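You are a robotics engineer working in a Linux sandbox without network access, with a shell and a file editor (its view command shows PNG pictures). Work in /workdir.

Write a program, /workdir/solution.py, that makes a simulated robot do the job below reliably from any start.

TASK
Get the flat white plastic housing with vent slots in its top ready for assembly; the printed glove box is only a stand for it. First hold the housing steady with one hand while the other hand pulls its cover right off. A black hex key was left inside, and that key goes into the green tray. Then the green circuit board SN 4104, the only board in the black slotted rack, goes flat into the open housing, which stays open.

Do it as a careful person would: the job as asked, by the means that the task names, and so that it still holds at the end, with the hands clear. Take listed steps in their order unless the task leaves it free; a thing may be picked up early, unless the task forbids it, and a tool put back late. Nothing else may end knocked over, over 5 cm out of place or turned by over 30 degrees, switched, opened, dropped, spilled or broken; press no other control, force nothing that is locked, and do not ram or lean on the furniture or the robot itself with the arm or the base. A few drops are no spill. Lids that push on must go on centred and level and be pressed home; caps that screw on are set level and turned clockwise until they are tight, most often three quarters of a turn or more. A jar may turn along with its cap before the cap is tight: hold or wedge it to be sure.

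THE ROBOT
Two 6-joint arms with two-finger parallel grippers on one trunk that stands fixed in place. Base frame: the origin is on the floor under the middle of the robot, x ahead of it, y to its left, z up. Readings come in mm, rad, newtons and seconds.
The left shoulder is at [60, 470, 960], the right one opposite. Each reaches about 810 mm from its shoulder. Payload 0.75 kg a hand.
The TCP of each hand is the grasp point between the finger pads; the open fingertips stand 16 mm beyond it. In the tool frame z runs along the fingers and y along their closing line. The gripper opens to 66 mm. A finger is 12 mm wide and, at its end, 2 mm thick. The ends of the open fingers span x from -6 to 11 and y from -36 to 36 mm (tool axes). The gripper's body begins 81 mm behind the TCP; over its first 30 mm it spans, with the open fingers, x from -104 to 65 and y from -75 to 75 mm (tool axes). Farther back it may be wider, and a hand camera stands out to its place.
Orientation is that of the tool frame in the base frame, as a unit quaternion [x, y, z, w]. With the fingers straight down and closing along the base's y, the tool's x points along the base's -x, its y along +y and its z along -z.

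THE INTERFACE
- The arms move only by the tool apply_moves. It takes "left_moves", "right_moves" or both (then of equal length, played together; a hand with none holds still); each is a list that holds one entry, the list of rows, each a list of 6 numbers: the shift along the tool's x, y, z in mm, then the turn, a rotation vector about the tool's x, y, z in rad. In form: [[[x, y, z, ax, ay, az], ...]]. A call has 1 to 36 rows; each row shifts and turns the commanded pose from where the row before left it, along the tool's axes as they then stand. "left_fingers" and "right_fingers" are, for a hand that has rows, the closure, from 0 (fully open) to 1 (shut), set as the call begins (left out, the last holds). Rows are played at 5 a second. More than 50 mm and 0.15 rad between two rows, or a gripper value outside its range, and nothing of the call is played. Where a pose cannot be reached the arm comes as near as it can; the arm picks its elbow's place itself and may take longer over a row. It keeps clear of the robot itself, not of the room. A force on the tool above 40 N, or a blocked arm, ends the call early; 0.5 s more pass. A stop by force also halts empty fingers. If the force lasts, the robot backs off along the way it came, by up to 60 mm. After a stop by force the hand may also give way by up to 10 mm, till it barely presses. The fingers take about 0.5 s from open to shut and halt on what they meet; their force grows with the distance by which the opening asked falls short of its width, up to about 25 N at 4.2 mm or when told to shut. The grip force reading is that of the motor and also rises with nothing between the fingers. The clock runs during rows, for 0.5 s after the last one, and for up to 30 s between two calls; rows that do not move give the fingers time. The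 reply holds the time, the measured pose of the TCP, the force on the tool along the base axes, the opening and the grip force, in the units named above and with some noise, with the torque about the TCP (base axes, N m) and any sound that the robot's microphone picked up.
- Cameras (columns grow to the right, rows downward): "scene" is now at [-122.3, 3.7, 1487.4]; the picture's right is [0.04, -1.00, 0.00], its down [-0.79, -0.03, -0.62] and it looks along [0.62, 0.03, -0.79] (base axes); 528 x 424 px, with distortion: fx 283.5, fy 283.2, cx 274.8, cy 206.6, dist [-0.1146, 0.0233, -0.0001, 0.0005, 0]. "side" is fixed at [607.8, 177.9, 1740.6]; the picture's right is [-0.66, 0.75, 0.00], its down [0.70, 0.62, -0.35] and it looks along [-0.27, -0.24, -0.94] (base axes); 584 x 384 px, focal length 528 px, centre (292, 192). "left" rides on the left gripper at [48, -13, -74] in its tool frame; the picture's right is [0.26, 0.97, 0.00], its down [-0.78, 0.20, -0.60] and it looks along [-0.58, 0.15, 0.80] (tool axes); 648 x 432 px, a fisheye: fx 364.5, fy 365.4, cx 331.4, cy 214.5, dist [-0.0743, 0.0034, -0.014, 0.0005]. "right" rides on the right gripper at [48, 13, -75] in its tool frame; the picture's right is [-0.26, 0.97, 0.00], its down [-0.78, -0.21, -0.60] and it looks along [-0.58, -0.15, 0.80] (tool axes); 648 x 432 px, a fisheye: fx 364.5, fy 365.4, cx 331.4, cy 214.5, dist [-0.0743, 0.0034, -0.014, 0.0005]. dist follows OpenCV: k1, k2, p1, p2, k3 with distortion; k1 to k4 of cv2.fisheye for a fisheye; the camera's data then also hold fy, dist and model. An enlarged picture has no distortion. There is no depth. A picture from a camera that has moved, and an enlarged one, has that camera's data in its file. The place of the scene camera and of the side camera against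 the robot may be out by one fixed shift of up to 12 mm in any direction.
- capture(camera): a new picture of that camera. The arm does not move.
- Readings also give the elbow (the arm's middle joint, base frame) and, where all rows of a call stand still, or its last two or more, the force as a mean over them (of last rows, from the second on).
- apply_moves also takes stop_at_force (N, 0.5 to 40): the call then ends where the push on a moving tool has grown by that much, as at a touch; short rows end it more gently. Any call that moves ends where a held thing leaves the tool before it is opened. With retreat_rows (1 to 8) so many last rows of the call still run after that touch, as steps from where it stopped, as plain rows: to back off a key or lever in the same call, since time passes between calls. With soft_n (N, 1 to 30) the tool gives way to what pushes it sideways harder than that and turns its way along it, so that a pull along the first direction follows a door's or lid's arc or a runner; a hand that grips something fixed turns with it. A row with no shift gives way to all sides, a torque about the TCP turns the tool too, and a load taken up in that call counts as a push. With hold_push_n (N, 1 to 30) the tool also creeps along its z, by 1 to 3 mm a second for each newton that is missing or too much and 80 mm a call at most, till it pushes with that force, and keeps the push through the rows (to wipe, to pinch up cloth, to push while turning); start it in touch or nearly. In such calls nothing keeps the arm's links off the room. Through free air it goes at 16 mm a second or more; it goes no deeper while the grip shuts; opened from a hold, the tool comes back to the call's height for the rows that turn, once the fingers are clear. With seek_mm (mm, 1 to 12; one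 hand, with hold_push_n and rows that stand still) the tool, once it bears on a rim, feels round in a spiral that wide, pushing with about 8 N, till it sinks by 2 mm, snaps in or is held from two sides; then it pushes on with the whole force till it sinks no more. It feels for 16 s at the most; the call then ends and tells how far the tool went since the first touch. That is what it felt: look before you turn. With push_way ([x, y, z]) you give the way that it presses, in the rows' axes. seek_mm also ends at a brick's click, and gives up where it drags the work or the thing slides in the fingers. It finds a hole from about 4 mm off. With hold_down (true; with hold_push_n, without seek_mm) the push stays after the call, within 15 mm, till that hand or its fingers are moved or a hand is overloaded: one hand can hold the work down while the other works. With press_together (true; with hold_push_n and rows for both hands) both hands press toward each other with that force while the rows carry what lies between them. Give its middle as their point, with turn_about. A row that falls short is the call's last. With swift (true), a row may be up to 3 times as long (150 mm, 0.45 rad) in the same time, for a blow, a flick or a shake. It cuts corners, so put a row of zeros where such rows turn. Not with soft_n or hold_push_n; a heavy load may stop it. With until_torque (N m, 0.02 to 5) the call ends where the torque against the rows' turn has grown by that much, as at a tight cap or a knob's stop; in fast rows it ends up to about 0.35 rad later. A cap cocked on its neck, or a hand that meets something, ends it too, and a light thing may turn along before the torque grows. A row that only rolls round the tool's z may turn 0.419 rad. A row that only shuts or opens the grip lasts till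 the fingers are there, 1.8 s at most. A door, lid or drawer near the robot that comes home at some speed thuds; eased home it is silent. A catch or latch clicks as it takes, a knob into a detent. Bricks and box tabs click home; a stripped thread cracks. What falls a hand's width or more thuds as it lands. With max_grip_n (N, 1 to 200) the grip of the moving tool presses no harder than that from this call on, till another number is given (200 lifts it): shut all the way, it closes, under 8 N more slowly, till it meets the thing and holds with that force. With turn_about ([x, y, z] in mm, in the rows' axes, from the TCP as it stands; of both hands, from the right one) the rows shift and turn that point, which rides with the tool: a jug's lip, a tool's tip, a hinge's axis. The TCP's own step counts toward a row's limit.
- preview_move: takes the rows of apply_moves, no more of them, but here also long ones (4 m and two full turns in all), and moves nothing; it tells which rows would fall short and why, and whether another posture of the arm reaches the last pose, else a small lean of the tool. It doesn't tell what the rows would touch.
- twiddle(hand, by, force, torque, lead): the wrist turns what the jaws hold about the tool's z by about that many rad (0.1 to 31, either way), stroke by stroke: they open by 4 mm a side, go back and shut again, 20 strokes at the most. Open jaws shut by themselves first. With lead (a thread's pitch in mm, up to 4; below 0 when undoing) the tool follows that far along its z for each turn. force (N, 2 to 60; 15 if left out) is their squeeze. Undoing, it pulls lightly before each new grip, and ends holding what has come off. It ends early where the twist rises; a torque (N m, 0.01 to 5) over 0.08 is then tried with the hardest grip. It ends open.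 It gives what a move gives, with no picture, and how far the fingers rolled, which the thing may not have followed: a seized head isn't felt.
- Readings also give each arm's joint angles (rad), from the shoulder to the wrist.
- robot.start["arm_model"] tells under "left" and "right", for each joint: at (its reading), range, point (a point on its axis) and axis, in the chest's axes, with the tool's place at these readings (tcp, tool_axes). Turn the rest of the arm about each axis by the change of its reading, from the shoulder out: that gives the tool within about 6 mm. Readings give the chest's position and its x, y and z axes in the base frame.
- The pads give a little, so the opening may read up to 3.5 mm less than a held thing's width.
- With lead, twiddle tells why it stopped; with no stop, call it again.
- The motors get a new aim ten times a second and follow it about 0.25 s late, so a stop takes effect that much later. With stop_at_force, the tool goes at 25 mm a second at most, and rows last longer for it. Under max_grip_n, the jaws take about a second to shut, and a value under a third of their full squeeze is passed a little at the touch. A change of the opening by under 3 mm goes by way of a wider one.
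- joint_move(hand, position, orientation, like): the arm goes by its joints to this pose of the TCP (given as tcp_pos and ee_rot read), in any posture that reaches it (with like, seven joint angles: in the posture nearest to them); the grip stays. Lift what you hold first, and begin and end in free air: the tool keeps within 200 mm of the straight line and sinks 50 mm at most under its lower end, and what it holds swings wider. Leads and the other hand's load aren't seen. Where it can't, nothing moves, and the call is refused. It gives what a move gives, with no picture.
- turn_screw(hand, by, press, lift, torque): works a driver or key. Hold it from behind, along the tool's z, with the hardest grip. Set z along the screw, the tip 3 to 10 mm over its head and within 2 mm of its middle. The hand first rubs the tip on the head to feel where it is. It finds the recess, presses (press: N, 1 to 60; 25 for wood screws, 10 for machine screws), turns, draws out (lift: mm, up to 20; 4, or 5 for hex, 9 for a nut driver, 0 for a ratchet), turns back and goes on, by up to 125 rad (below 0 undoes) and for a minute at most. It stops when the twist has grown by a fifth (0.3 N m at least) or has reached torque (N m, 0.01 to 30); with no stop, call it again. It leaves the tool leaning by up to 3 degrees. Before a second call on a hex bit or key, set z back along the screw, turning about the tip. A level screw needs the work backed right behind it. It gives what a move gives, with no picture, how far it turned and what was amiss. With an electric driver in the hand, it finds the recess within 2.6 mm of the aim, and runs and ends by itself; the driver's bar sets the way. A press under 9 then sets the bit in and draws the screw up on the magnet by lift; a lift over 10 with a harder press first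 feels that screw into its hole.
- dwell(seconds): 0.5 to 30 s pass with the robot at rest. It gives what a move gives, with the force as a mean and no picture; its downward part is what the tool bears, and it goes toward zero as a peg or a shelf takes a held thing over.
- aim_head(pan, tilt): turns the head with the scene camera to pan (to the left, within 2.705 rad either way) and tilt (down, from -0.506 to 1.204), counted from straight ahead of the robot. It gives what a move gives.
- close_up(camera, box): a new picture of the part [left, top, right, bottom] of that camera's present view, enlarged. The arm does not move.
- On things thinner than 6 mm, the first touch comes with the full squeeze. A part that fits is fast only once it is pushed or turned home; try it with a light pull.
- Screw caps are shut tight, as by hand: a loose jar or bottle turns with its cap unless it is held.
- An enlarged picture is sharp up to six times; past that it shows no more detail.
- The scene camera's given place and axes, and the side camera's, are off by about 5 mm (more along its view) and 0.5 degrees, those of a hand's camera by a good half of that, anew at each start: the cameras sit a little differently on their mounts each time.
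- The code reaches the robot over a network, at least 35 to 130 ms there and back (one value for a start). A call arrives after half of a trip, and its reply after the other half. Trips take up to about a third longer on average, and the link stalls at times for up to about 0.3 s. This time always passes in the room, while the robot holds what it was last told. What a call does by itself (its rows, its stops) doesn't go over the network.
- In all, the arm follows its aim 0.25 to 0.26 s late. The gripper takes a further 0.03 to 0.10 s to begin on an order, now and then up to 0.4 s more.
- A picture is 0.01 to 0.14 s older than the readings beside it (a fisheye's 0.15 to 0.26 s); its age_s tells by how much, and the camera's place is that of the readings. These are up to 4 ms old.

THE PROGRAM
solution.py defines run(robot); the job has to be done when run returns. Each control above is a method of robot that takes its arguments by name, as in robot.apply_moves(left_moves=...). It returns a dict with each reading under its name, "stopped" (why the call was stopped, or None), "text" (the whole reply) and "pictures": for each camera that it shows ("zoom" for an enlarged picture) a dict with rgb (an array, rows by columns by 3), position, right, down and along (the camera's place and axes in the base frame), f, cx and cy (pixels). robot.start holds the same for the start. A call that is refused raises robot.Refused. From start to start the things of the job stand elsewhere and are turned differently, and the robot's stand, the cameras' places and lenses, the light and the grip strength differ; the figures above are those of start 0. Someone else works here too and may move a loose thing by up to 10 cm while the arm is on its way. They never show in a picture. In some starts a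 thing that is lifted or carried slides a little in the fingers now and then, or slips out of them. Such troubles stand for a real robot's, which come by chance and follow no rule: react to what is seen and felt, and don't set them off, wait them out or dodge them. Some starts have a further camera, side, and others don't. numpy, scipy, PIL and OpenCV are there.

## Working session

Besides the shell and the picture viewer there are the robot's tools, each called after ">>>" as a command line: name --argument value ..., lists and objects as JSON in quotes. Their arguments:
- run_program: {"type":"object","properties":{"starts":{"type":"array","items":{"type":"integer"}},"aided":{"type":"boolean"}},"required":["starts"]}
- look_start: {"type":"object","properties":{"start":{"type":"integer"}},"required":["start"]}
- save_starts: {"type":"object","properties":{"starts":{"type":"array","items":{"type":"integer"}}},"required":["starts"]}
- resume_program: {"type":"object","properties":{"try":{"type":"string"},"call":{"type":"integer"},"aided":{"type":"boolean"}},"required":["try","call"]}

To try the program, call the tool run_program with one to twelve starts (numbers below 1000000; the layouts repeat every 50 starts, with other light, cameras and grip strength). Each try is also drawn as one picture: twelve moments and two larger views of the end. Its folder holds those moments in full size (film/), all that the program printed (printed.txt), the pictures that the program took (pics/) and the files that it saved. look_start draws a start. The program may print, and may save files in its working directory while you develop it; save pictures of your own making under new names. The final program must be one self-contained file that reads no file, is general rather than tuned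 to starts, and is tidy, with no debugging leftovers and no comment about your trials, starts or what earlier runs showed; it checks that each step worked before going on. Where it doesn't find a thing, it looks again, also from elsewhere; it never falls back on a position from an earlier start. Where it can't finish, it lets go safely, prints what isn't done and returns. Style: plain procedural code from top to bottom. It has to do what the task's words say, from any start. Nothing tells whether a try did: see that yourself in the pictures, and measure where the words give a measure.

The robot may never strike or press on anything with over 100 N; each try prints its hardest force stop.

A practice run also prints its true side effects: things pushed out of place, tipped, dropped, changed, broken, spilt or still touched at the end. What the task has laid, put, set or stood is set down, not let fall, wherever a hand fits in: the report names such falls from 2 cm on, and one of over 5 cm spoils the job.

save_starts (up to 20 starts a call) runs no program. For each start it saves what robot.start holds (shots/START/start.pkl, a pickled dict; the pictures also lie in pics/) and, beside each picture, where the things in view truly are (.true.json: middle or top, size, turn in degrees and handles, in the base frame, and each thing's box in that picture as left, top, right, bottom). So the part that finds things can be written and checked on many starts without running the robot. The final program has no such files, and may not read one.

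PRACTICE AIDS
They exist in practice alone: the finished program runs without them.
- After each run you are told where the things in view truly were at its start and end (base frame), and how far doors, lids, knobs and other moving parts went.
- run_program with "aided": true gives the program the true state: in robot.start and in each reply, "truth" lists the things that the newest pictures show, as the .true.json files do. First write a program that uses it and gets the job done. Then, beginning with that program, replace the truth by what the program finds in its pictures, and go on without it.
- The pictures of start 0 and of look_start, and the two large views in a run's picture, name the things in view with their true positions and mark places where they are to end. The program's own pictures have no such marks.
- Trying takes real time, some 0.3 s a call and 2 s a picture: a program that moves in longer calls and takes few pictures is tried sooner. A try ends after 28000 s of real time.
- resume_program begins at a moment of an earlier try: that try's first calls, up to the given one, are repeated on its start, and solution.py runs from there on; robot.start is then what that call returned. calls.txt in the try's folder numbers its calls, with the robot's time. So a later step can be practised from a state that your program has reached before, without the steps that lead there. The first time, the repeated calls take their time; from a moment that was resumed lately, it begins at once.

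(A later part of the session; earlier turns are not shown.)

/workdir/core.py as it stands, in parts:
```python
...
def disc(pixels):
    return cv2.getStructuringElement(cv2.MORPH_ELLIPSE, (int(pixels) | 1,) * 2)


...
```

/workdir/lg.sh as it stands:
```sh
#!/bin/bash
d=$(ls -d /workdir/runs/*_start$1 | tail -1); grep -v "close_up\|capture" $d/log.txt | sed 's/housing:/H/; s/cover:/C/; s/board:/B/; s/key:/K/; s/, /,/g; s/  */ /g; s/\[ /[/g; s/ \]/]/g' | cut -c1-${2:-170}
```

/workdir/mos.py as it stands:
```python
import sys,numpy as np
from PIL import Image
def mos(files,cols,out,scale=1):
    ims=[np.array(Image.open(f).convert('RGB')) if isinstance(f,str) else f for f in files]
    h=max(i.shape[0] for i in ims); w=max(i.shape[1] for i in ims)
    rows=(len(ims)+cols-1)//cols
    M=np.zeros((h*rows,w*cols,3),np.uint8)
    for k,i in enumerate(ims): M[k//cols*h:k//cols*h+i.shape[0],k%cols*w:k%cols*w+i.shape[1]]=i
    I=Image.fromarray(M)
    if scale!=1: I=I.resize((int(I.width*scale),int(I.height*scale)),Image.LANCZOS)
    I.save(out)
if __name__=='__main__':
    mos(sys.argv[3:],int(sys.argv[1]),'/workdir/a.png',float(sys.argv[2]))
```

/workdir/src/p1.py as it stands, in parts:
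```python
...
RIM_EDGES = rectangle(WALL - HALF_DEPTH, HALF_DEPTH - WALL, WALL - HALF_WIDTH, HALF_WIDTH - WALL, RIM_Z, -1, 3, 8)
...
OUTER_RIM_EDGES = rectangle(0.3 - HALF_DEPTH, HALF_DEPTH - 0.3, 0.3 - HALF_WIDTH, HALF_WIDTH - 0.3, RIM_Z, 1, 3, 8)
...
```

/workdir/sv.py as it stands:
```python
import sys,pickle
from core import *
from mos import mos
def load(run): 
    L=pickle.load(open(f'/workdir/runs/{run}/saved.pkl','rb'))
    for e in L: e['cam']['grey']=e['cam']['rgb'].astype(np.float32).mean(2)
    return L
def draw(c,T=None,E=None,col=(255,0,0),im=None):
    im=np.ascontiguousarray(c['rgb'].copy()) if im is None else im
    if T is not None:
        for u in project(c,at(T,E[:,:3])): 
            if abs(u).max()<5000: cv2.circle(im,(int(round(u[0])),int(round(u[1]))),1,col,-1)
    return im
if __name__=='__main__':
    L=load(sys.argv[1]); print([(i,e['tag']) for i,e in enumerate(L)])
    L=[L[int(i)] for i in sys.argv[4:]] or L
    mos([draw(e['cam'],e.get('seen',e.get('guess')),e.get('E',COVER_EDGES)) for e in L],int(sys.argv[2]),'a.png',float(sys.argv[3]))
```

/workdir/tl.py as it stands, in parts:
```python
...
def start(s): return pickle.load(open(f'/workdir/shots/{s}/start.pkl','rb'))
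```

>>> run_program --starts '[12,42,0,7]' --aided true

```text
start 12: the program ran to its end; ended at 274 s after 151 calls; force stops 0; side effects: none; picture: runs/027_start12/film.png
truly, at the start (base frame, mm): board housing middle [521.0, 100.0, 880.0], turned -90.0 degrees; green pass tray top [518.0, 351.0, 804.0], turned 72.0 degrees; circuit board middle [539.0, -170.0, 868.0], turned -90.0 degrees; near housing well top [521.0, 100.0, 870.0], turned -90.0 degrees; housing cover middle [521.0, 100.0, 897.0], turned -90.0 degrees; board rack middle [521.0, -170.0, 830.0], turned -90.0 degrees; box of nitrile gloves middle [521.0, 100.0, 833.0], turned -90.0 degrees; pass tray middle [518.0, 351.0, 812.0], turned 72.0 degrees
truly, at the end (base frame, mm): board housing middle [503.0, 56.0, 880.0], turned -89.0 degrees; hex key middle [511.0, 347.0, 806.0], turned -53.0 degrees; green pass tray top [515.0, 355.0, 804.0], turned 72.0 degrees; circuit board middle [539.0, -170.0, 868.0], turned -90.0 degrees; near housing well top [503.0, 56.0, 870.0], turned -89.0 degrees; housing cover middle [525.0, 584.0, 803.0], turned -43.0 degrees
truly, parts that move: belt direction switch turns from -25 (shut) to 25 (open) degrees: -25 at the start, -25 to -25 on the way, -25 at the end; shuttle switch turns from -25 (shut) to 25 (open) degrees: -25 at the start, -25 to -25 on the way, -25 at the end; belt stop button slides from 0 (shut) to 4 (open) mm: -0 at the start, -0 to -0 on the way, -0 at the end; reset button slides from 0 (shut) to 4 (open) mm: -0 at the start, -0 to -0 on the way, -0 at the end; belt start button slides from 0 (shut) to 4 (open) mm: -0 at the start, -0 to -0 on the way, -0 at the end; belt speed dial turns from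 0 (shut) to 180 (open) degrees: 90 at the start, 90 to 90 on the way, 90 at the end; firmware button slides from 0 (shut) to 4 (open) mm: -0 at the start, -0 to -0 on the way, -0 at the end; main switch turns from 0 (shut) to 90 (open) degrees: 90 at the start, 90 to 90 on the way, 90 at the end
1294, in plan_board
    raise RuntimeError('the board lies where the hand cannot grip it')
RuntimeError: the board lies where the hand cannot grip it

start 42: the program ran to its end; ended at 397 s after 227 calls; force stops 0; side effects: none; picture: runs/027_start42/film.png
truly, at the start (base frame, mm): board housing middle [440.0, -94.0, 880.0], turned -90.0 degrees; green pass tray top [380.0, 172.0, 804.0], turned 144.0 degrees; circuit board middle [459.0, -364.0, 868.0], turned -90.0 degrees; near housing well top [440.0, -94.0, 870.0], turned -90.0 degrees; pass tray middle [380.0, 172.0, 812.0], turned 144.0 degrees; housing cover middle [440.0, -94.0, 897.0], turned -90.0 degrees; board rack middle [440.0, -364.0, 830.0], turned -90.0 degrees; box of nitrile gloves middle [440.0, -94.0, 833.0], turned -90.0 degrees; firmware button middle [635.0, -395.0, 833.0], slid to -0.0 (shut 0.0, open 4.0); radio module middle [632.0, 31.0, 819.0], turned -2.0 degrees; belt direction switch middle [628.0, 300.0, 886.0], turned to -25.0 degrees (shut -25.0, open 25.0); parts tray middle [632.0, -64.0, 811.0], turned -90.0 degrees; belt stop button middle [640.0, 360.0, 868.0], slid to -0.0 (shut 0.0, open 4.0); shuttle switch middle [703.0, 300.0, 886.0], turned to -25.0 degrees (shut -25.0, open 25.0)
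truly, at the end (base frame, mm): board housing middle [424.0, -73.0, 880.0], turned -90.0 degrees; hex key middle [385.0, 169.0, 806.0], turned -92.0 degrees; green pass tray top [385.0, 171.0, 804.0], turned 143.0 degrees; circuit board middle [425.0, -75.0, 878.0], turned -90.0 degrees; near housing well top [424.0, -73.0, 870.0], turned -90.0 degrees; board rack middle [440.0, -364.0, 830.0], turned -90.0 degrees
truly, parts that move: firmware button slides from 0 (shut) to 4 (open) mm: -0 at the start, -0 to -0 on the way, -0 at the end; belt direction switch turns from -25 (shut) to 25 (open) degrees: -25 at the start, -25 to -25 on the way, -25 at the end; belt stop button slides from 0 (shut) to 4 (open) mm: -0 at the start, -0 to -0 on the way, -0 at the end; shuttle switch turns from -25 (shut) to 25 (open) degrees: -25 at the start, -25 to -25 on the way, -25 at the end; reset button slides from 0 (shut) to 4 (open) mm: -0 at the start, -0 to -0 on the way, -0 at the end; belt start button slides from 0 (shut) to 4 (open) mm: -0 at the start, -0 to -0 on the way, -0 at the end; belt speed dial turns from 0 (shut) to 180 (open) degrees: 90 at the start, 90 to 90 on the way, 90 at the end; main switch turns from 0 (shut) to 90 (open) degrees: 90 at the start, 90 to 90 on the way, 90 at the end

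start 0: the program ran to its end; ended at 582 s after 322 calls; force stops 0; side effects: none; picture: runs/027_start0/film.png
truly, at the start (base frame, mm): board housing middle [490.0, -52.0, 880.0], turned -90.0 degrees; green pass tray top [469.0, 202.0, 804.0], turned 23.0 degrees; circuit board middle [508.0, -322.0, 868.0], turned -90.0 degrees; near housing well top [490.0, -52.0, 870.0], turned -90.0 degrees; pass tray middle [469.0, 202.0, 812.0], turned 23.0 degrees; housing cover middle [490.0, -52.0, 897.0], turned -90.0 degrees; box of nitrile gloves middle [490.0, -52.0, 833.0], turned -90.0 degrees; board rack middle [490.0, -322.0, 830.0], turned -90.0 degrees; radio module middle [682.0, 73.0, 819.0], turned -2.0 degrees; belt direction switch middle [678.0, 350.0, 886.0], turned to -25.0 degrees (shut -25.0, open 25.0); parts tray middle [682.0, -22.0, 811.0], turned -90.0 degrees
truly, at the end (base frame, mm): board housing middle [472.0, -25.0, 880.0], turned -89.0 degrees; hex key middle [475.0, 200.0, 806.0], turned -91.0 degrees; green pass tray top [475.0, 202.0, 804.0], turned 22.0 degrees; circuit board middle [477.0, -28.0, 878.0], turned -88.0 degrees; near housing well top [472.0, -25.0, 870.0], turned -89.0 degrees; box of nitrile gloves middle [490.0, -52.0, 833.0], turned -90.0 degrees; parts tray middle [682.0, -22.0, 811.0], turned -90.0 degrees; radio module middle [682.0, 73.0, 819.0], turned -2.0 degrees; pass tray middle [475.0, 202.0, 812.0], turned 22.0 degrees; board rack middle [490.0, -322.0, 830.0], turned -90.0 degrees; firmware button middle [685.0, -345.0, 833.0], slid to -0.0 (shut 0.0, open 4.0); housing cover middle [490.0, 425.0, 803.0], turned -46.0 degrees
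truly, parts that move: belt direction switch turns from -25 (shut) to 25 (open) degrees: -25 at the start, -25 to -25 on the way, -25 at the end; shuttle switch turns from -25 (shut) to 25 (open) degrees: -25 at the start, -25 to -25 on the way, -25 at the end; belt stop button slides from 0 (shut) to 4 (open) mm: -0 at the start, -0 to -0 on the way, -0 at the end; reset button slides from 0 (shut) to 4 (open) mm: -0 at the start, -0 to -0 on the way, -0 at the end; firmware button slides from 0 (shut) to 4 (open) mm: -0 at the start, -0 to -0 on the way, -0 at the end; belt start button slides from 0 (shut) to 4 (open) mm: -0 at the start, -0 to -0 on the way, -0 at the end; belt speed dial turns from 0 (shut) to 180 (open) degrees: 90 at the start, 90 to 90 on the way, 90 at the end; main switch turns from 0 (shut) to 90 (open) degrees: 90 at the start, 90 to 90 on the way, 90 at the end
1410, in move_board
    raise RuntimeError('the board does not get flat into the housing')
RuntimeError: the board does not get flat into the housing

start 7: the program ran to its end; ended at 348 s after 186 calls; force stops 0; side effects: none; picture: runs/027_start7/film.png
truly, at the start (base frame, mm): board housing middle [354.0, 50.0, 880.0], turned -90.0 degrees; green pass tray top [391.0, 336.0, 804.0], turned 105.0 degrees; circuit board middle [383.0, -219.0, 814.0], turned 2.0 degrees; near housing well top [354.0, 50.0, 870.0], turned -90.0 degrees; housing cover middle [354.0, 50.0, 897.0], turned -90.0 degrees; board rack middle [354.0, -220.0, 830.0], turned -90.0 degrees; box of nitrile gloves middle [354.0, 50.0, 833.0], turned -90.0 degrees; parts tray middle [546.0, 80.0, 811.0], turned -90.0 degrees; pass tray middle [391.0, 336.0, 812.0], turned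 105.0 degrees; radio module middle [546.0, 175.0, 819.0], turned -2.0 degrees; firmware button middle [635.0, -345.0, 833.0], slid to -0.0 (shut 0.0, open 4.0); belt direction switch middle [628.0, 350.0, 886.0], turned to -25.0 degrees (shut -25.0, open 25.0)
truly, at the end (base frame, mm): board housing middle [350.0, 46.0, 880.0], turned -90.0 degrees; hex key middle [400.0, 328.0, 806.0], turned -92.0 degrees; green pass tray top [398.0, 335.0, 804.0], turned 105.0 degrees; circuit board middle [349.0, 46.0, 878.0], turned -90.0 degrees; near housing well top [350.0, 46.0, 870.0], turned -90.0 degrees; housing cover middle [446.0, 550.0, 803.0], turned -47.0 degrees; pass tray middle [398.0, 335.0, 812.0], turned 105.0 degrees
truly, parts that move: firmware button slides from 0 (shut) to 4 (open) mm: -0 at the start, -0 to -0 on the way, -0 at the end; belt direction switch turns from -25 (shut) to 25 (open) degrees: -25 at the start, -25 to -25 on the way, -25 at the end; belt stop button slides from 0 (shut) to 4 (open) mm: -0 at the start, -0 to -0 on the way, -0 at the end; shuttle switch turns from -25 (shut) to 25 (open) degrees: -25 at the start, -25 to -25 on the way, -25 at the end; belt start button slides from 0 (shut) to 4 (open) mm: -0 at the start, -0 to -0 on the way, -0 at the end; reset button slides from 0 (shut) to 4 (open) mm: -0 at the start, -0 to -0 on the way, -0 at the end; main switch turns from 0 (shut) to 90 (open) degrees: 90 at the start, 90 to 90 on the way, 90 at the end; belt speed dial turns from 0 (shut) to 180 (open) degrees: 90 at the start, 90 to 90 on the way, 90 at the end
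```

```bash
cd /workdir; ./lg.sh 12 150 | sed -n '8,75p'; ./lg.sh 12 150 | tail -12
```

```text
#12 25s l n29 [546.2 187.9 997.4] lag[0.8 -1.1 -0.9] d519 F20 op66.2/0 H[521,100,880]/-90/0 C[521,100,897]/-90/0 
#13 26s l n1 [546.7 187.7 981.9] lag[0.3 -0.9 -1.2] d515 F8 op66.2/0 H[521,100,880]/-90/0 C[521,100,897]/-90/0 
 1 find_cover [525.8 101.8 898.4] h-2.0 t5.1 
#15 27s l n1 [543.1 182.5 972.2] lag[-0.6 -1.1 -1.4] d507 F24 op66.2/0 H[521,100,880]/-90/0 C[521,100,897]/-90/0 
 2 find_cover [521.4 100.3 900.9] h-0.0 t0.2 
#17 29s l n4 [522.2 192.7 898.] lag[-0.7 0.3 -1.6] d471 F8 op55.9/0 H[521,100,880]/-90/0 C[521,100,897]/-90/0 
#18 31s l n3 [521.1 182.4 876.] lag[0.4 0.6 -0.6] d470 F4 op55.9/0 H[521,100,880]/-90/0 C[521,100,897]/-90/0 
#19 32s l n2 [521.1 175.5 874.1] lag[0.4 -0.5 0.3] d473 F15 op55.9/0 H[521,99,880]/-90/0 C[521,99,897]/-90/0 
#20 39s r n24 [469.9 56.4 974.1] lag[0.9 0.1 -4.5] d551 F21 op66.1/0 H[521,98,880]/-90/0 C[521,98,897]/-90/0 
 3 find_cover [521.6 92. 898.3] h4.7 t6.1 
#22 40s r n2 [471.8 52.2 970.7] lag[0.8 -0.7 -0.8] d551 F13 op66.1/0 H[521,98,880]/-90/0 C[521,98,897]/-90/0 
 4 find_cover [523.2 95.7 900.1] h-0.1 t0.4 
#24 43s r n4 [522.1 3.6 927.4] lag[1.2 0.1 -1.9] d527 F6 op2.2/0 H[521,98,880]/-90/0 C[521,98,897]/-90/0 
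#25 44s r n4 [521.9 7. 900.2] lag[1.2 0.6 0.1] d525 F6 op2.2/0 H[522,98,880]/-90/0 C[522,98,897]/-90/0 
#26 46s r n3 [521.8 17.9 902.] lag[1.4 -1.1 -1.4] d533 F21 op2.2/0 H[522,98,880]/-90/0 C[522,98,897]/-90/0 
#27 47s r n1 [522.7 17.2 901.9] lag[0.5 -0.4 -1.3] d533 F15 op2.2/0 H[522,98,880]/-90/0 C[522,98,897]/-90/0 
#28 48s r n1 [522.8 17.7 901.1] lag[0.5 -1. -0.6] d534 F14 op2.2/0 H[522,98,880]/-90/0 C[522,98,897]/-90/0 
#29 49s rP n1 [522.9 18.4 901.] lag[-1.1 1.5 0.1] d535 F12 op1.9/0 H[522,98,880]/-90/0 C[522,98,897]/-90/0 
#30 50s lP n1 [521.9 174.6 873.3] lag[-0.4 -0.1 -0.2] d473 F21 op55.9/0 H[521,98,880]/-90/0 C[521,98,897]/-90/0 
#31 51s rP n1 [523. 19.4 900.8] lag[-2.1 2.7 0.3] d536 F24 op1.7/0 H[522,99,880]/-90/0 C[522,99,897]/-90/0 
#32 52s rP n1 [523.3 20.4 900.7] lag[-3.5 3.9 0.4] d537 F24 op1.5/0 H[522,100,880]/-90/0 C[522,100,897]/-90/0 
#33 53s lP n1 [521.9 176.4 873.9] lag[-1. -2.6 -0.8] d472 F21 op55.9/0 H[522,100,880]/-90/0 C[522,100,897]/-90/0 
#34 54s rP n1 [523.3 21.1 900.7] lag[-4.7 5.3 0.5] d538 F24 op1.6/0 H[522,100,880]/-90/0 C[522,100,897]/-90/0 
#35 55s lP n1 [522.1 176.9 874.] lag[-1.5 -4.3 -0.9] d472 F16 op56.0/0 H[522,101,880]/-90/0 C[522,101,897]/-90/0 
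#36 56s rP n1 [523.3 21.4 900.6] lag[-6. 7.3 0.5] d539 F24 op1.6/0 H[522,101,880]/-90/0 C[522,101,897]/-90/0 
#37 57s lP n1 [522.4 177. 874.2] lag[-2.2 -5.8 -1.3] d471 F12 op56.0/0 H[522,101,880]/-90/0 C[522,101,897]/-90/0 
#38 58s rP n1 [523.9 21.9 900.9] lag[-7.9 8.9 0.2] d540 F24 op1.0/0 H[522,101,880]/-90/0 C[522,101,897]/-90/0 
#39 59s lP n1 [522.7 177.1 874.1] lag[-3.3 -7.3 -1.2] d471 F19 op56.3/0 H[522,101,880]/-90/0 C[522,101,897]/-90/0 
#40 60s rP n1 [524.4 22.2 900.9] lag[-10. 10.9 0.2] d541 F25 op1.0/0 H[523,101,880]/-90/0 C[523,101,897]/-90/0 
#41 61s lP n1 [522.8 177.2 874.2] lag[-4.3 -8.9 -1.3] d470 F19 op56.3/0 H[523,101,880]/-90/0 C[523,101,897]/-90/0 
#42 62s rP n1 [524.3 22.2 900.9] lag[-12. 13. 0.1] d541 F23 op0.9/0 H[523,101,880]/-90/0 C[523,101,897]/-90/0 
#43 64s lP n1 [522.9 177.3 874.2] lag[-5.2 -10.7 -1.2] d470 F15 op56.3/1 H[523,101,880]/-90/0 C[523,101,897]/-90/0 
#44 65s rP n1 [524.3 22.2 900.8] lag[-14. 15.2 0.1] d542 F27 op0.8/0 H[523,101,880]/-90/0 C[523,101,897]/-90/0 
#45 66s lP n1 [517.8 166.7 875.7] lag[-1.1 -1.7 -2.8] d470 F19 op56.1/1 H[518,90,880]/-90/0 C[510,111,898]/-95/6 heard: pop 
#46 68s l n6 [522.2 194.9 875.4] lag[-0.7 0.1 -1.] d469 F20 op56.1/0 H[518,90,880]/-90/0 C[510,112,898]/-95/6 
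#47 70s r n6 [523.2 48.4 901.9] lag[0.1 -0.7 -1.4] d559 F24 op2.1/0 H[518,90,880]/-90/0 C[513,124,898]/-94/3 
#48 71s r n1 [523. 45. 907.8] lag[0.2 -0.5 -5.9] d556 F22 op2.1/0 H[518,90,880]/-91/0 C[512,124,897]/-93/0 
#49 72s r n4 [522.8 42.5 961.] lag[0.2 -0.6 -3.2] d564 F9 op2.1/0 H[518,90,880]/-91/0 C[512,124,897]/-93/0 
#50 75s r n8 [425.5 34.7 998.3] lag[0.8 -1.1 -0.4] d567 F7 op66.1/0 H[518,90,880]/-91/0 C[512,124,897]/-93/0 
 5 find_cover [509.9 121.4 898.7] h-3.1 t1.6 
#52 76s r n1 [415. 33.4 997.9] lag[0.4 -1. 0.] d566 F26 op66.1/0 H[518,90,880]/-91/0 C[512,124,897]/-93/0 
 6 find_cover [511.7 122.2 902.] h-3.0 t0.2 
 7 find_right_wall [523.3 89.8 900.9] h-0.1 t0.0 0.9722222222222222
#55 79s r n4 [497.8 20.2 941.9] lag[0.3 0.2 1.5] d576 F25 op12.0/0 H[518,90,880]/-91/0 C[512,124,897]/-93/0 
#56 80s r n1 [498.1 21. 921.] lag[0.5 -1. 0.3] d573 F7 op12.0/0 H[518,90,880]/-91/0 C[512,124,897]/-93/0 
 8 find_right_wall [523.3 87.6 900.9] h-0.1 t0.0 0.9722222222222222
#58 81s r n2 [497.5 18.6 906.8] lag[0.7 -0.6 -0.2] d569 F6 op12.0/0 H[518,90,880]/-91/0 C[512,124,897]/-93/0 
#59 83s r n5 [498.7 17.7 884.4] lag[-0.4 0.3 0.9] d565 F7 op12.0/0 H[518,90,880]/-91/0 C[512,124,897]/-93/0 
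#60 85s r n0 [498.8 17.7 884.] lag[-0.5 0.2 1.3] d564 F12 op3.4/23 H[518,90,881]/-91/1 C[512,124,898]/-94/1 
#61 87s l n4 [521.8 225.3 881.3] lag[-0.7 0.6 -0.8] d463 F21 op56.1/0 H[518,90,881]/-91/1 C[512,124,898]/-94/1 
#62 88s l n5 [521.2 235.9 950.5] lag[0.5 -0.6 0.8] d473 F10 op56.1/0 H[518,90,881]/-91/1 C[513,123,899]/-94/1 
#63 90s l n1 [520.5 236.1 971.9] lag[0.7 -0.2 0.2] d477 F9 op56.1/0 H[518,90,881]/-91/1 C[513,123,899]/-94/1 
#64 96s l n26 [230.5 559.4 1118.7] lag[-0.5 0.6 1.3] d414 F13 op56.1/0 H[518,90,881]/-91/1 C[513,124,899]/-93/1 
 9 find_tray [534.4 363.5 813.4] h72.8 t0.0 (167,176,28109)
#71 106s l n27 [533. 202.5 973.2] lag[-0. 0.2 -0.8] d494 F8 op66.0/0 H[518,90,881]/-90/1 C[513,123,899]/-93/1 
#72 107s l n1 [532.6 202.4 970.5] lag[0.2 0. 0.3] d492 F7 op66.0/0 H[518,90,881]/-90/1 C[513,123,899]/-93/1 
 10 find_cover [513.1 124.3 902.1] h-3.4 t1.5 
#74 108s l n1 [533.3 203.2 971.4] lag[0.7 -0.5 -0.6] d496 F9 op66.0/0 H[519,90,881]/-90/1 C[513,123,899]/-93/1 
 11 find_cover [512.9 122.4 901.1] h-3.5 t0.0 
#76 113s l n20 [516.1 222.9 995.4] lag[-0. 0.9 1.3] d478 F5 op30.2/0 H[519,90,881]/-90/1 C[513,123,899]/-93/1 
#77 115s l n2 [515.5 223. 948.5] lag[0.6 0.8 -0.6] d472 F6 op30.2/0 H[519,90,881]/-90/1 C[513,123,899]/-93/1 
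#78 116s l n5 [514.8 204.6 897.] lag[1.3 1.2 0.9] d472 F17 op30.2/0 H[519,90,881]/-90/1 C[513,123,899]/-93/1 
#79 118s l n6 [515.2 173.1 898.] lag[0.9 0.7 -0.1] d478 F18 op30.2/0 H[519,90,881]/-90/1 C[513,123,899]/-93/1 
#80 120s l n0 [516.7 172.3 899.2] lag[-0.7 1.5 -1.3] d478 F10 op6.0/23 H[519,90,881]/-90/1 C[514,122,901]/-94/4 
#81 122s l n6 [516.3 196.7 907.6] lag[-0.3 2.1 -1.7] d474 F20 op5.1/23 H[519,90,881]/-90/1 C[513,148,906]/-94/7 
#82 125s l n7 [515.6 232. 939.8] lag[0.5 1.8 3.] d470 F18 op5.3/23 H[519,90,882]/-90/2 C[512,183,936]/-94/10 
#83 127s l n7 [515.7 322.4 950.4] lag[0.4 1.4 2.5] d475 F18 op5.3/23 H[519,90,882]/-90/2 C[512,274,946]/-94/10 
#84 129s l n4 [515.4 323. 994.3] lag[0.2 -0.6 2.] d479 F10 op5.3/23 H[519,90,882]/-90/2 C[512,274,989]/-94/10 
 try: _run(Spy(robot))
 ~~~~^^^^^^^^^^^^
 File "solution.py",line 1420,in run
 move_board(housing)
 ~~~~~~~~~~^^^^^^^^^
 File "solution.py",line 1394,in move_board
 hold,span,flip,slope = plan_board(board,camera,housing)
 ~~~~~~~~~~^^^^^^^^^^^^^^^^^^^^^^^^
 File "solution.py",line 1294,in plan_board
 raise RuntimeError('the board lies where the hand cannot grip it')
RuntimeError: the board lies where the hand cannot grip it
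real time 296.9807209968567
```

```bash
cd /workdir; ./lg.sh 0 150 | sed -n '/find_board/,$p' | head -60
```

```text
 18 find_board [499.8 -310.7 865.9] h0.5 t0.5 (0.75,0.97,1)
plan [0. 0.6 -0.8] 17.0 0 0
#138 235s r n36 [488.5 -74. 976.3] lag[-0.2 -0.7 1.5] d528 F22 op65.9/0 H[471,-25,880]/-89/0 B[508,-322,868]/-90/0 
 19 find_rim None (0.44,2)
#140 238s r n1 [489.4 -74.1 977.5] lag[-0.9 -0.5 0.6] d529 F7 op65.9/0 H[471,-25,880]/-89/0 B[508,-322,868]/-90/0 
 20 find_rim [478.1 -27.8 887.8] h-0.3 t1.0 (0.73,3)
#142 242s r n1 [494.6 -71.3 978.9] lag[-1.8 -0.9 -1.1] d533 F23 op65.9/0 H[471,-25,880]/-89/0 B[508,-322,868]/-90/0 
 21 find_rim None (0.34,2)
#144 246s r n1 [495.1 -71.3 980.3] lag[-2.3 -1. -2.5] d533 F26 op65.9/0 H[471,-25,880]/-89/0 B[508,-322,868]/-90/0 
 22 find_rim [483.3 -25.9 902.] h-0.3 t1.0 (0.65,6)
#146 250s r n3 [498.9 -33.8 943.7] lag[-2.5 -0. -2.4] d543 F25 op65.9/0 H[471,-25,880]/-89/0 B[508,-322,868]/-90/0 
#147 251s r n1 [499.9 -32.8 928.1] lag[-3.6 -1. -3.7] d540 F8 op65.9/0 H[471,-25,880]/-89/0 B[508,-322,868]/-90/0 
 23 find_rim None (0.38,1)
#149 254s r n1 [500.5 -30.6 942.] lag[-0.6 -2.2 -0.6] d547 F10 op65.9/0 H[471,-25,880]/-89/0 B[508,-322,868]/-90/0 
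#150 257s r n11 [514. -356.1 953.9] lag[-0.5 0.1 1.2] d477 F21 op65.9/0 H[471,-25,880]/-89/0 B[508,-322,868]/-90/0 
 24 find_board [519.6 -327.5 889.9] h-2.8 t3.0 (0.83,0.97,1)
#152 259s r n2 [525.4 -371.5 979.4] lag[2.4 -0.8 0.1] d483 F9 op65.9/0 H[471,-25,880]/-89/0 B[508,-322,868]/-90/0 
 25 find_board [517.1 -325.8 891.3] h-2.5 t0.3 (0.85,1.0,1)
 26 find_rim [459.7 -18.2 901.5] h1.7 t0.0 (0.97,10)
#157 266s r n3 [526.5 -329.9 936.] lag[2.9 -3.3 -0.6] d468 F7 op65.9/0 H[471,-25,880]/-89/0 B[508,-322,868]/-90/0 
 27 find_board [515.6 -325.6 890.2] h-3.1 t0.5 (0.77,0.82,1)
#159 268s r n1 [526.4 -331. 924.1] lag[1.9 -1.8 0.4] d466 F7 op31.0/0 H[471,-25,880]/-89/0 B[508,-322,868]/-90/0 
#160 269s r n2 [527. -330.8 911.8] lag[1.3 -1.9 0.7] d463 F8 op31.0/0 H[471,-25,880]/-89/0 B[508,-322,868]/-90/0 
#161 270s r n1 [526.8 -331.2 910.7] lag[1.5 -1.6 1.7] d464 F12 op31.0/0 H[471,-25,880]/-89/0 B[508,-322,868]/-90/0 
#162 271s r n1 [527.9 -331.8 911.5] lag[0.4 -1. 0.9] d464 F8 op31.0/0 H[471,-25,880]/-89/0 B[508,-322,868]/-90/0 
#163 272s rP n4 [528.7 -331.5 901.2] lag[-0.4 -1.3 -5.3] d461 F10 op30.8/0 H[471,-25,880]/-89/0 B[509,-322,868]/-90/0 
#164 274s r n0 [528.8 -331.5 901.2] lag[-0.5 -1.3 -5.2] d461 F9 op31.1/0 H[471,-25,880]/-89/0 B[509,-322,868]/-90/0 
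#165 276s r n4 [527.5 -331.3 913.] lag[1.3 -0.2 0.2] d462 F9 op30.8/0 H[471,-25,880]/-89/0 B[509,-322,868]/-90/0 
#166 277s r n4 [527.6 -331.7 942.6] lag[-0.1 0.4 0.3] d470 F9 op30.8/0 H[471,-25,880]/-89/0 B[509,-322,868]/-90/0 
#167 283s r n28 [230.5 -558.8 1120.1] lag[-0.5 -1.2 -0.1] d410 F14 op30.8/0 H[471,-25,880]/-89/0 B[509,-322,868]/-90/0 
 28 find_board [499.7 -310.6 866.3] h0.6 t0.5 (0.76,0.97,1)
plan [0. 0.6 -0.8] 17.0 0 0
#172 298s r n36 [496.6 -71.6 978.3] lag[-0.1 -1.2 -0.5] d527 F22 op66.0/0 H[471,-25,880]/-89/0 B[509,-322,868]/-90/0 
 29 find_rim None (0.46,3)
#174 302s r n1 [498. -71.5 979.4] lag[-1.5 -1.3 -1.6] d528 F10 op66.0/0 H[471,-25,880]/-89/0 B[509,-322,868]/-90/0 
 30 find_rim [474. -27.1 909.6] h-0.4 t3.3 (0.65,4)
#176 305s r n1 [491.3 -70.4 977.4] lag[-0.6 -0.6 0.4] d534 F25 op66.0/0 H[471,-25,880]/-89/0 B[509,-322,868]/-90/0 
 31 find_rim None (0.44,7)
#178 308s r n1 [490.9 -69.8 978.4] lag[-0.1 -1.2 -0.6] d536 F26 op66.0/0 H[471,-25,880]/-89/0 B[509,-322,868]/-90/0 
 32 find_rim None (0.47,1)
#180 313s r n3 [490.6 -32.6 925.4] lag[-0. 0.5 -1.] d541 F24 op66.0/0 H[471,-25,880]/-89/0 B[509,-322,868]/-90/0 
 33 find_rim None (0.41,2)
#182 315s r n1 [490.2 -32.9 942.7] lag[0.4 0.3 -1.4] d545 F10 op66.0/0 H[471,-25,880]/-89/0 B[509,-322,868]/-90/0 
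#183 318s r n11 [513.5 -353.7 956.1] lag[-0. -2.2 -0.5] d480 F20 op66.0/0 H[471,-25,880]/-89/0 B[509,-322,868]/-90/0 
 34 find_board [519.7 -323.7 884.8] h-2.7 t3.3 (0.85,0.97,1)
#185 320s r n2 [526.3 -370. 970.3] lag[1. -1.5 2.8] d483 F7 op66.0/0 H[471,-25,880]/-89/0 B[509,-322,868]/-90/0 
 35 find_board [518.3 -325.6 884.9] h-2.5 t0.2 (0.85,1.0,1)
 36 find_rim [459.3 -18.2 901.9] h1.6 t0.0 (0.93,10)
#190 326s r n3 [529.3 -331.4 929.2] lag[1.3 -1.3 0.] d471 F8 op66.0/0 H[471,-25,880]/-89/0 B[509,-322,868]/-90/0 
 37 find_board [515.9 -326. 884.4] h-2.9 t0.7 (0.78,0.83,1)
#192 328s r n1 [528.8 -331.9 917.7] lag[-0.3 -1.2 0.8] d468 F7 op31.0/0 H[471,-25,880]/-89/0 B[509,-322,868]/-90/0 
#193 329s r n2 [528.9 -331.5 907.2] lag[-0.4 -1.6 -0.6] d466 F8 op31.0/0 H[471,-25,880]/-89/0 B[509,-322,868]/-90/0 
#194 330s r n1 [528.1 -331.5 906.2] lag[0.4 -1.6 0.5] d465 F7 op31.0/0 H[471,-25,880]/-89/0 B[509,-322,868]/-90/0 
#195 331s r n1 [528.1 -330.8 907.2] lag[0.5 -2.3 -0.5] d465 F9 op31.0/0 H[471,-25,880]/-89/0 B[509,-322,868]/-90/0 
#196 332s r n1 [528.5 -331.7 906.] lag[-0. -1.4 0.5] d465 F8 op31.0/0 H[471,-25,880]/-89/0 B[509,-322,868]/-90/0 
#197 333s rP n4 [528.8 -331.9 894.8] lag[-0.3 -1.2 -4.7] d462 F10 op30.9/0 H[471,-25,880]/-89/0 B[509,-322,868]/-90/0 
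#198 335s r n0 [528.9 -331.7 894.7] lag[-0.3 -1.3 -4.6] d461 F10 op31.0/0 H[471,-25,880]/-89/0 B[509,-322,868]/-90/0 
#199 337s r n4 [527.6 -332.3 905.4] lag[1.3 0.5 1.2] d462 F9 op31.2/0 H[471,-25,880]/-89/0 B[509,-322,868]/-90/0 
#200 338s r n4 [526.4 -332.6 936.8] lag[1.2 0.3 -1.4] d469 F9 op31.2/0 H[471,-25,880]/-89/0 B[509,-322,868]/-90/0 
#201 339s r n1 [526. -332.8 942.2] lag[0.4 0.2 -0.7] d470 F10 op31.2/0 H[471,-25,880]/-89/0 B[509,-322,868]/-90/0 
```

```bash
cd /workdir; python3 - <<'EOF'
from sv import *
L=load('027_start0'); E=np.vstack([RIM_EDGES,OUTER_RIM_EDGES])
mos([draw(L[i]['cam'],L[i]['seen'],E) for i in (19,20,21,22,23,29)],3,'a.png',0.7)
EOF
./lg.sh 0 150 | sed -n '/find_board/,$p' | grep -v "^#" | tail -42 | cut -c1-80; ./lg.sh 0 150 | tail -32 | head -22
```

```text
 46 find_board [515. -314.1 875.1] h-1.7 t1.6 (0.77,0.47,1)
 47 find_board [499.8 -308.4 868.7] h0.9 t0.6 (0.74,0.96,1)
plan [0. 0.6 -0.8] 17.0 0 0
 48 find_rim None (0.37,3)
 49 find_rim None (0.49,2)
 50 find_rim [478.8 -14.4 902.] h0.2 t14.6 (0.66,1)
 51 find_rim None (0.47,1)
 52 find_rim None (0.48,2)
 53 find_board [523.3 -333.6 884.] h-2.5 t6.6 (0.81,0.96,1)
 54 find_board [524.3 -334.4 881.7] h-2.0 t6.9 (0.85,1.0,1)
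 55 find_rim [459.4 -18.2 902.] h1.7 t0.0 (0.95,9)
 56 find_board [521.5 -328.8 883.4] h-2.5 t6.9 (0.77,0.84,1)
 57 find_rim [459.5 -17.5 902.1] h1.7 t0.0 (0.92,9)
 58 find_board [481.5 -32.7 927.5] h0.1 t2.1 (0.68,0.67,4)
 59 find_rim [480.5 -34.6 922.] h-0.8 t5.5 (0.66,2)
 60 find_rim None (0.49,1)
 61 find_rim [604.6 -70.8 902.4] h-1.5 t1.6 (0.52,1)
 62 find_rim None (0.41,1)
 63 find_board None (0.37,0.31,1)
 64 find_board None (0.51,0.08,4)
 65 find_board [461.7 -20.5 879.7] h2.0 t0.4 (0.74,0.92,1)
plan [0. 0.6 -0.8] 17.0 0 0
 66 find_rim [533.8 -21.3 891.3] h-0.3 t3.0 (0.53,1)
 67 find_rim [488.4 -31.7 888.3] h-1.4 t2.1 (0.52,2)
 68 find_rim [481.3 -30.8 900.5] h-0.8 t3.4 (0.51,1)
 69 find_rim None (0.41,5)
 70 find_rim [519.1 -28.5 895.5] h-0.1 t0.0 (0.53,1)
 71 find_board [481.4 -29. 904.3] h-0.4 t0.9 (0.86,0.94,1)
 72 find_board [481. -30.2 904.5] h-0.2 t0.0 (0.86,0.93,1)
 73 find_rim [604.2 -22.3 882.6] h0.5 t0.0 (0.72,1)
 74 find_board [480.5 -30. 903.9] h-0.3 t0.1 (0.82,0.85,1)
Traceback (most recent call last):
 File "solution.py",line 1465,in run
 try: _run(Spy(robot))
 ~~~~^^^^^^^^^^^^
 File "solution.py",line 1420,in run
 move_board(housing)
 ~~~~~~~~~~^^^^^^^^^
 File "solution.py",line 1410,in move_board
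 raise RuntimeError('the board does not get flat into the housing')
RuntimeError: the board does not get flat into the housing
real time 687.0175337791443
#300 550s r n3 [543.5 -59.2 946.7] lag[-1.8 -2.2 2.7] d569 F24 op65.9/0 H[472,-25,880]/-89/0 B[476,-29,878]/-88/0 
 67 find_rim [488.4 -31.7 888.3] h-1.4 t2.1 (0.52,2)
#302 554s r n2 [501.8 -74. 982.3] lag[-1.6 -2. -4.5] d530 F27 op65.9/0 H[472,-25,880]/-89/0 B[476,-29,878]/-88/0 
 68 find_rim [481.3 -30.8 900.5] h-0.8 t3.4 (0.51,1)
#304 557s r n1 [497. -73.4 978.] lag[-0.1 1.5 -0.2] d537 F25 op65.9/0 H[472,-25,880]/-89/0 B[476,-29,878]/-88/0 
 69 find_rim None (0.41,5)
#306 561s r n3 [496.5 -34.1 924.3] lag[-0.3 1. 0.1] d541 F24 op65.9/0 H[472,-25,880]/-89/0 B[476,-29,878]/-88/0 
 70 find_rim [519.1 -28.5 895.5] h-0.1 t0.0 (0.53,1)
#308 564s r n3 [476.5 -65.3 968.7] lag[0.2 -0.2 0.3] d523 F25 op65.9/0 H[472,-25,880]/-89/0 B[476,-29,878]/-88/0 
 71 find_board [481.4 -29. 904.3] h-0.4 t0.9 (0.86,0.94,1)
#310 566s r n2 [492.8 -75.1 994.2] lag[1.6 -0.6 -1.2] d534 F7 op65.9/0 H[472,-25,880]/-89/0 B[476,-29,878]/-88/0 
 72 find_board [481. -30.2 904.5] h-0.2 t0.0 (0.86,0.93,1)
 73 find_rim [604.2 -22.3 882.6] h0.5 t0.0 (0.72,1)
#315 572s r n3 [490.5 -37.4 946.3] lag[3.6 0.6 2.5] d539 F24 op65.9/0 H[472,-25,880]/-89/0 B[476,-29,878]/-88/0 
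 74 find_board [480.5 -30. 903.9] h-0.3 t0.1 (0.82,0.85,1)
#317 574s r n1 [491.6 -35.3 939.3] lag[1.9 -1.3 -1.2] d537 F9 op31.1/0 H[472,-25,880]/-89/0 B[476,-29,878]/-88/0 
#318 575s r n2 [492.5 -36. 925.3] lag[0.9 -0.6 0.9] d535 F5 op31.1/0 H[472,-25,880]/-89/0 B[476,-29,878]/-88/0 
#319 577s rP n4 [494.5 -34.9 915.1] lag[-1.1 -1.6 -5.4] d533 F11 op30.4/0 H[472,-25,880]/-89/0 B[476,-29,878]/-88/0 
#320 578s r n0 [494.7 -34.7 914.9] lag[-1.2 -1.9 -5.3] d533 F10 op30.7/0 H[472,-25,880]/-89/0 B[477,-28,878]/-88/0 
#321 580s r n4 [494.8 -35.4 925.8] lag[-0.1 0.7 1.1] d536 F8 op31.0/0 H[472,-25,880]/-89/0 B[477,-28,878]/-88/0 
#322 582s r n4 [493.9 -35.8 956.1] lag[0.9 0.4 -0.4] d544 F9 op31.0/0 H[472,-25,880]/-89/0 B[477,-28,878]/-88/0 
Traceback (most recent call last):
```

View /workdir/a.png

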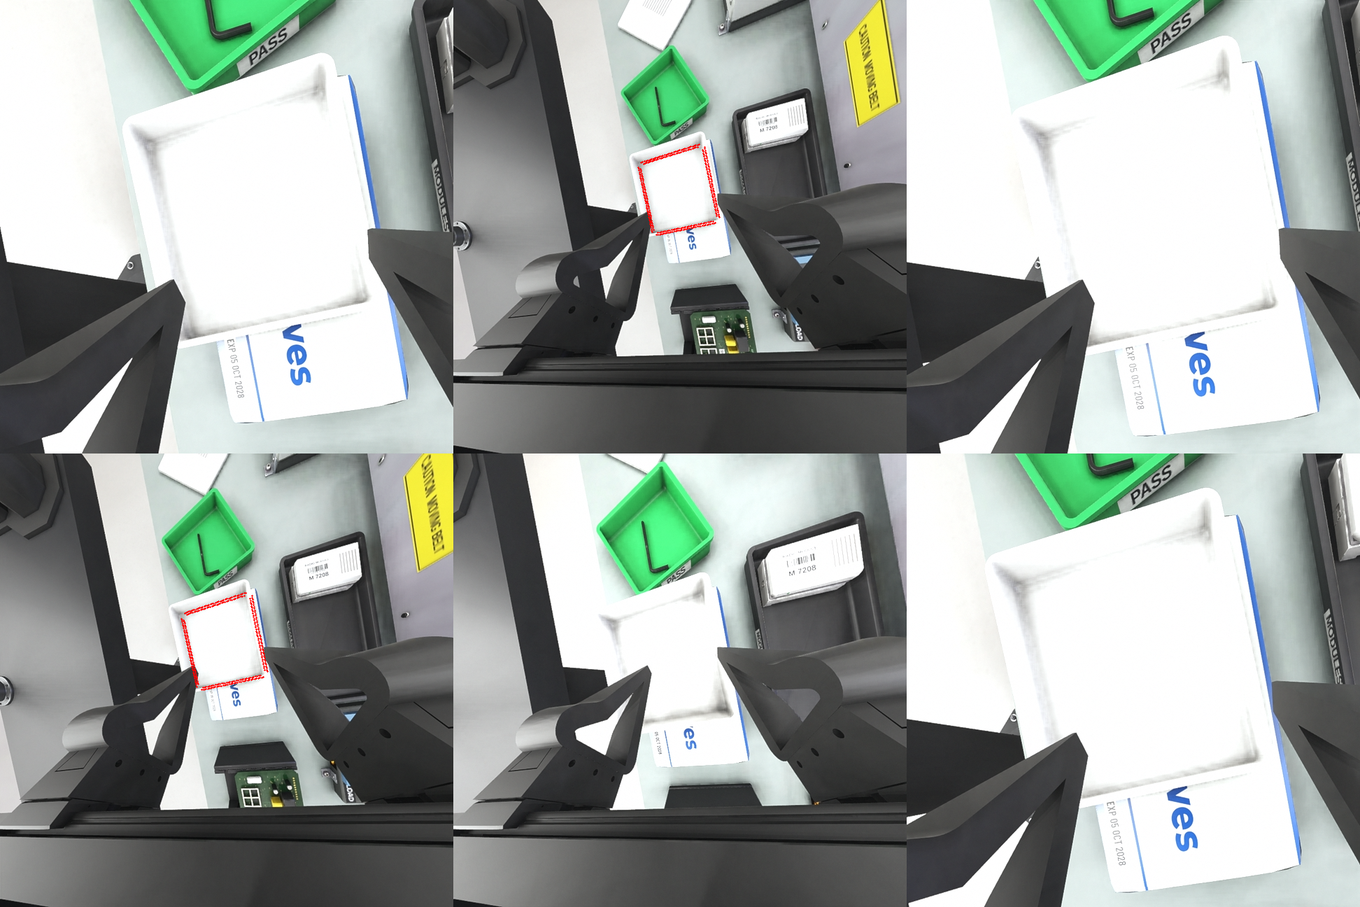

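```bash
cd /workdir; python3 - <<'EOF'
from sv import *
L=load('027_start0')
def st(c,lo=215): 
    g=np.clip((c['rgb'].astype(float).min(2)-lo)/(255-lo),0,1)**2*255; return np.dstack([g]*3).astype(np.uint8)
mos([st(L[i]['cam']) for i in (19,23)],2,'a.png',1.0)
print([(i,e['tag'],e['cam']['rgb'].shape) for i,e in enumerate(L)][:24])
EOF
ls shots | wc -l; python3 - <<'EOF'
import pickle,glob,numpy as np
rows=[]
for f in sorted(glob.glob('/workdir/shots/*/start.pkl'),key=lambda s:int(s.split('/')[-2])):
    s=pickle.load(open(f,'rb')); rows.append((f.split('/')[-2],[int(np.percentile(s['pictures'][c]['rgb'].min(2),98)) for c in('scene','left','right')],[round(float((s['pictures'][c]['rgb'].min(2)>252).mean()),2) for c in('scene','left','right')]))
print(' '.join(f"{r[0]}:{r[1]}".replace(' ','') for r in rows))
EOF
```

```text
[(0, 'find_cover', (425, 528, 3)), (1, 'find_cover', (648, 648, 3)), (2, 'find_cover', (648, 648, 3)), (3, 'find_cover', (648, 648, 3)), (4, 'find_cover', (648, 648, 3)), (5, 'find_right_wall', (648, 648, 3)), (6, 'find_right_wall', (648, 648, 3)), (7, 'find_tray', (425, 528, 3)), (8, 'find_cover', (648, 648, 3)), (9, 'find_tray', (425, 528, 3)), (10, 'find_rim', (648, 648, 3)), (11, 'fit_key', (648, 648, 3)), (12, 'find_key', (648, 648, 3)), (13, 'fit_key', (648, 648, 3)), (14, 'find_tray', (648, 648, 3)), (15, 'find_tray', (648, 648, 3)), (16, 'fit_key', (648, 648, 3)), (17, 'find_key', (648, 648, 3)), (18, 'find_board', (425, 528, 3)), (19, 'find_rim', (648, 648, 3)), (20, 'find_rim', (648, 648, 3)), (21, 'find_rim', (648, 648, 3)), (22, 'find_rim', (648, 648, 3)), (23, 'find_rim', (648, 648, 3))]
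60
0:[236,252,255] 1:[247,241,230] 2:[225,226,232] 3:[223,201,224] 4:[211,213,236] 5:[240,244,251] 6:[229,252,218] 7:[232,255,253] 8:[228,242,229] 9:[220,255,238] 10:[224,242,254] 11:[231,254,236] 12:[224,255,233] 13:[231,255,241] 14:[250,246,255] 15:[244,255,246] 16:[221,217,224] 17:[226,232,215] 18:[253,255,253] 19:[227,255,221] 20:[237,247,221] 21:[247,250,250] 22:[254,248,246] 23:[231,243,254] 24:[238,207,251] 25:[243,228,207] 26:[251,232,214] 27:[244,239,241] 28:[220,249,229] 29:[255,253,253] 30:[239,254,243] 31:[247,232,229] 32:[254,249,243] 33:[237,230,250] 34:[249,255,254] 35:[234,237,240] 36:[218,251,245] 37:[235,255,229] 38:[219,255,235] 39:[229,255,255] 40:[206,244,217] 41:[243,229,254] 42:[224,220,236] 43:[241,247,250] 44:[255,234,249] 45:[237,255,251] 46:[231,236,252] 47:[245,238,254] 48:[255,220,243] 49:[253,207,243] 57:[225,244,255] 64:[211,255,241] 68:[241,248,234] 75:[232,216,242] 76:[242,246,244] 79:[249,205,228] 81:[255,233,255] 82:[251,199,221] 107:[236,250,234] 114:[246,237,234]
```

View /workdir/a.png

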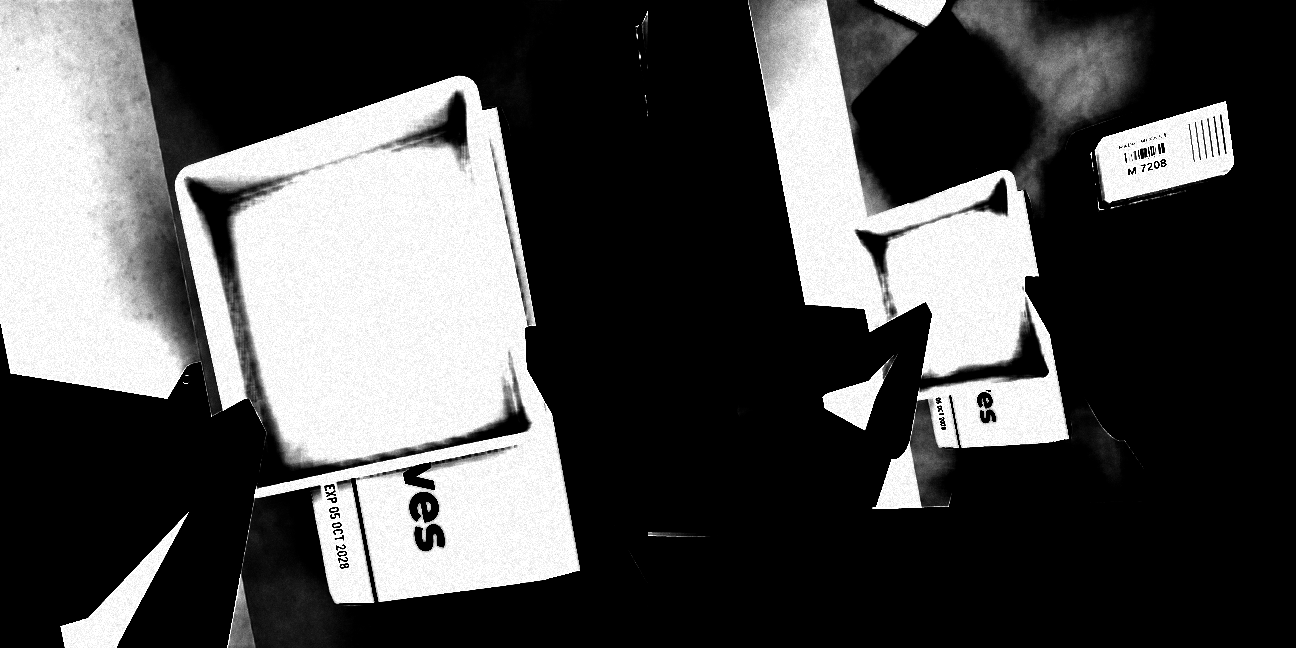

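```bash
cd /workdir; cat an19.py; python3 - <<'EOF'
import pickle,glob,numpy as np,cv2
from core import *
out={c:[] for c in('scene','left','right')}
for f in sorted(glob.glob('/workdir/shots/*/start.pkl'),key=lambda s:int(s.split('/')[-2])):
    s=pickle.load(open(f,'rb')); n=f.split('/')[-2]
    for c in out:
        im=cv2.GaussianBlur(s['pictures'][c]['rgb'].astype(np.float32),(0,0),2); r,g,b=im.transpose(2,0,1)
        gr=cv2.morphologyEx(g,cv2.MORPH_GRADIENT,disc(5))
        m=(g>(r+b)/2+3)&(g<(r+b)/2+16)&(g>130)&(gr<5)
        out[c].append((int(np.median(g[m])) if m.sum()>3000 else 0,n))
for c in out: print(c,sorted(out[c])[::-1][:14],[v for v,_ in sorted(out[c])[::6]])
from sv import *
L=load('027_start0'); print(L[19]['cam']['rgb'][60:100,470:500].mean((0,1)),L[19]['cam']['rgb'][520:560,260:290].mean((0,1)),L[10]['cam']['rgb'].max())
EOF
```

```text
import glob,sys,time,pickle
from sv import *
import core
S=[]
for r in sorted(glob.glob('runs/0*/saved.pkl')):
    n=r.split('/')[1]
    if int(n[:3])<24: continue
    for i,e in enumerate(load(n)):
        if e['tag']=='find_rim': S.append((n,i,e))
rng=np.random.default_rng(0); E=np.vstack([RIM_EDGES,OUTER_RIM_EDGES]); ims=[]
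for n,i,e in S[int(sys.argv[2]) if len(sys.argv)>2 else 0:]:
    g=e['args'][0]; res=[]; t=time.time()
    ref=find_rim(e['cam'],g,*e['args'][1:]); d0=STATE['dbg']
    if ref is None: print(n,i,'NONE',d0); ims.append(draw(e['cam'])); continue
    for k in range(int(sys.argv[1])):
        c=dict(e['cam']); P=pose(Rotation.from_rotvec(np.radians(rng.uniform(-3,3,3))).as_matrix())
        o=c['pose'][:3,3]; D=pose(origin=o+rng.uniform(-10,10,3))@P@pose(origin=-o); c['pose']=D@c['pose']
        r=find_rim(c,levelled(ref),*e['args'][1:])
        res.append('None' if r is None else '.' if norm((inv(D)@r-ref)[:3,3])<0.7 else f"{norm((inv(D)@r-ref)[:3,3]):.1f}/{np.degrees(norm(rotvec(inv(ref)@inv(D)@r))):.1f}/{STATE['dbg'][0]:.2f}")
    print(n,i,ref[:3,3].round(1),f't{tilt(ref):.1f}',np.round(d0,2),*res,f'{(time.time()-t)/(1+int(sys.argv[1])):.1f}s')
    ims.append(draw(e['cam'],ref,E))
mos(ims[-12:],4,'a.png',0.5)
scene [(233, '48'), (227, '29'), (227, '22'), (223, '49'), (220, '31'), (217, '26'), (216, '82'), (216, '30'), (213, '35'), (210, '43'), (209, '47'), (208, '76'), (208, '24'), (208, '1')] [0, 0, 0, 0, 181, 192, 199, 204, 208, 217]
left [(253, '107'), (252, '15'), (251, '18'), (245, '39'), (230, '12'), (229, '37'), (225, '7'), (225, '34'), (221, '45'), (220, '30'), (217, '10'), (217, '0'), (216, '28'), (215, '6')] [0, 173, 181, 184, 193, 200, 206, 209, 217, 229]
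right [(247, '0'), (223, '39'), (221, '41'), (217, '47'), (216, '76'), (216, '35'), (215, '43'), (211, '44'), (209, '24'), (207, '57'), (207, '5'), (206, '7'), (206, '45'), (206, '23')] [0, 0, 0, 182, 191, 197, 200, 203, 206, 216]
[223.5725 233.5825 230.74  ] [222.77583333 234.4        231.86833333] 255
```

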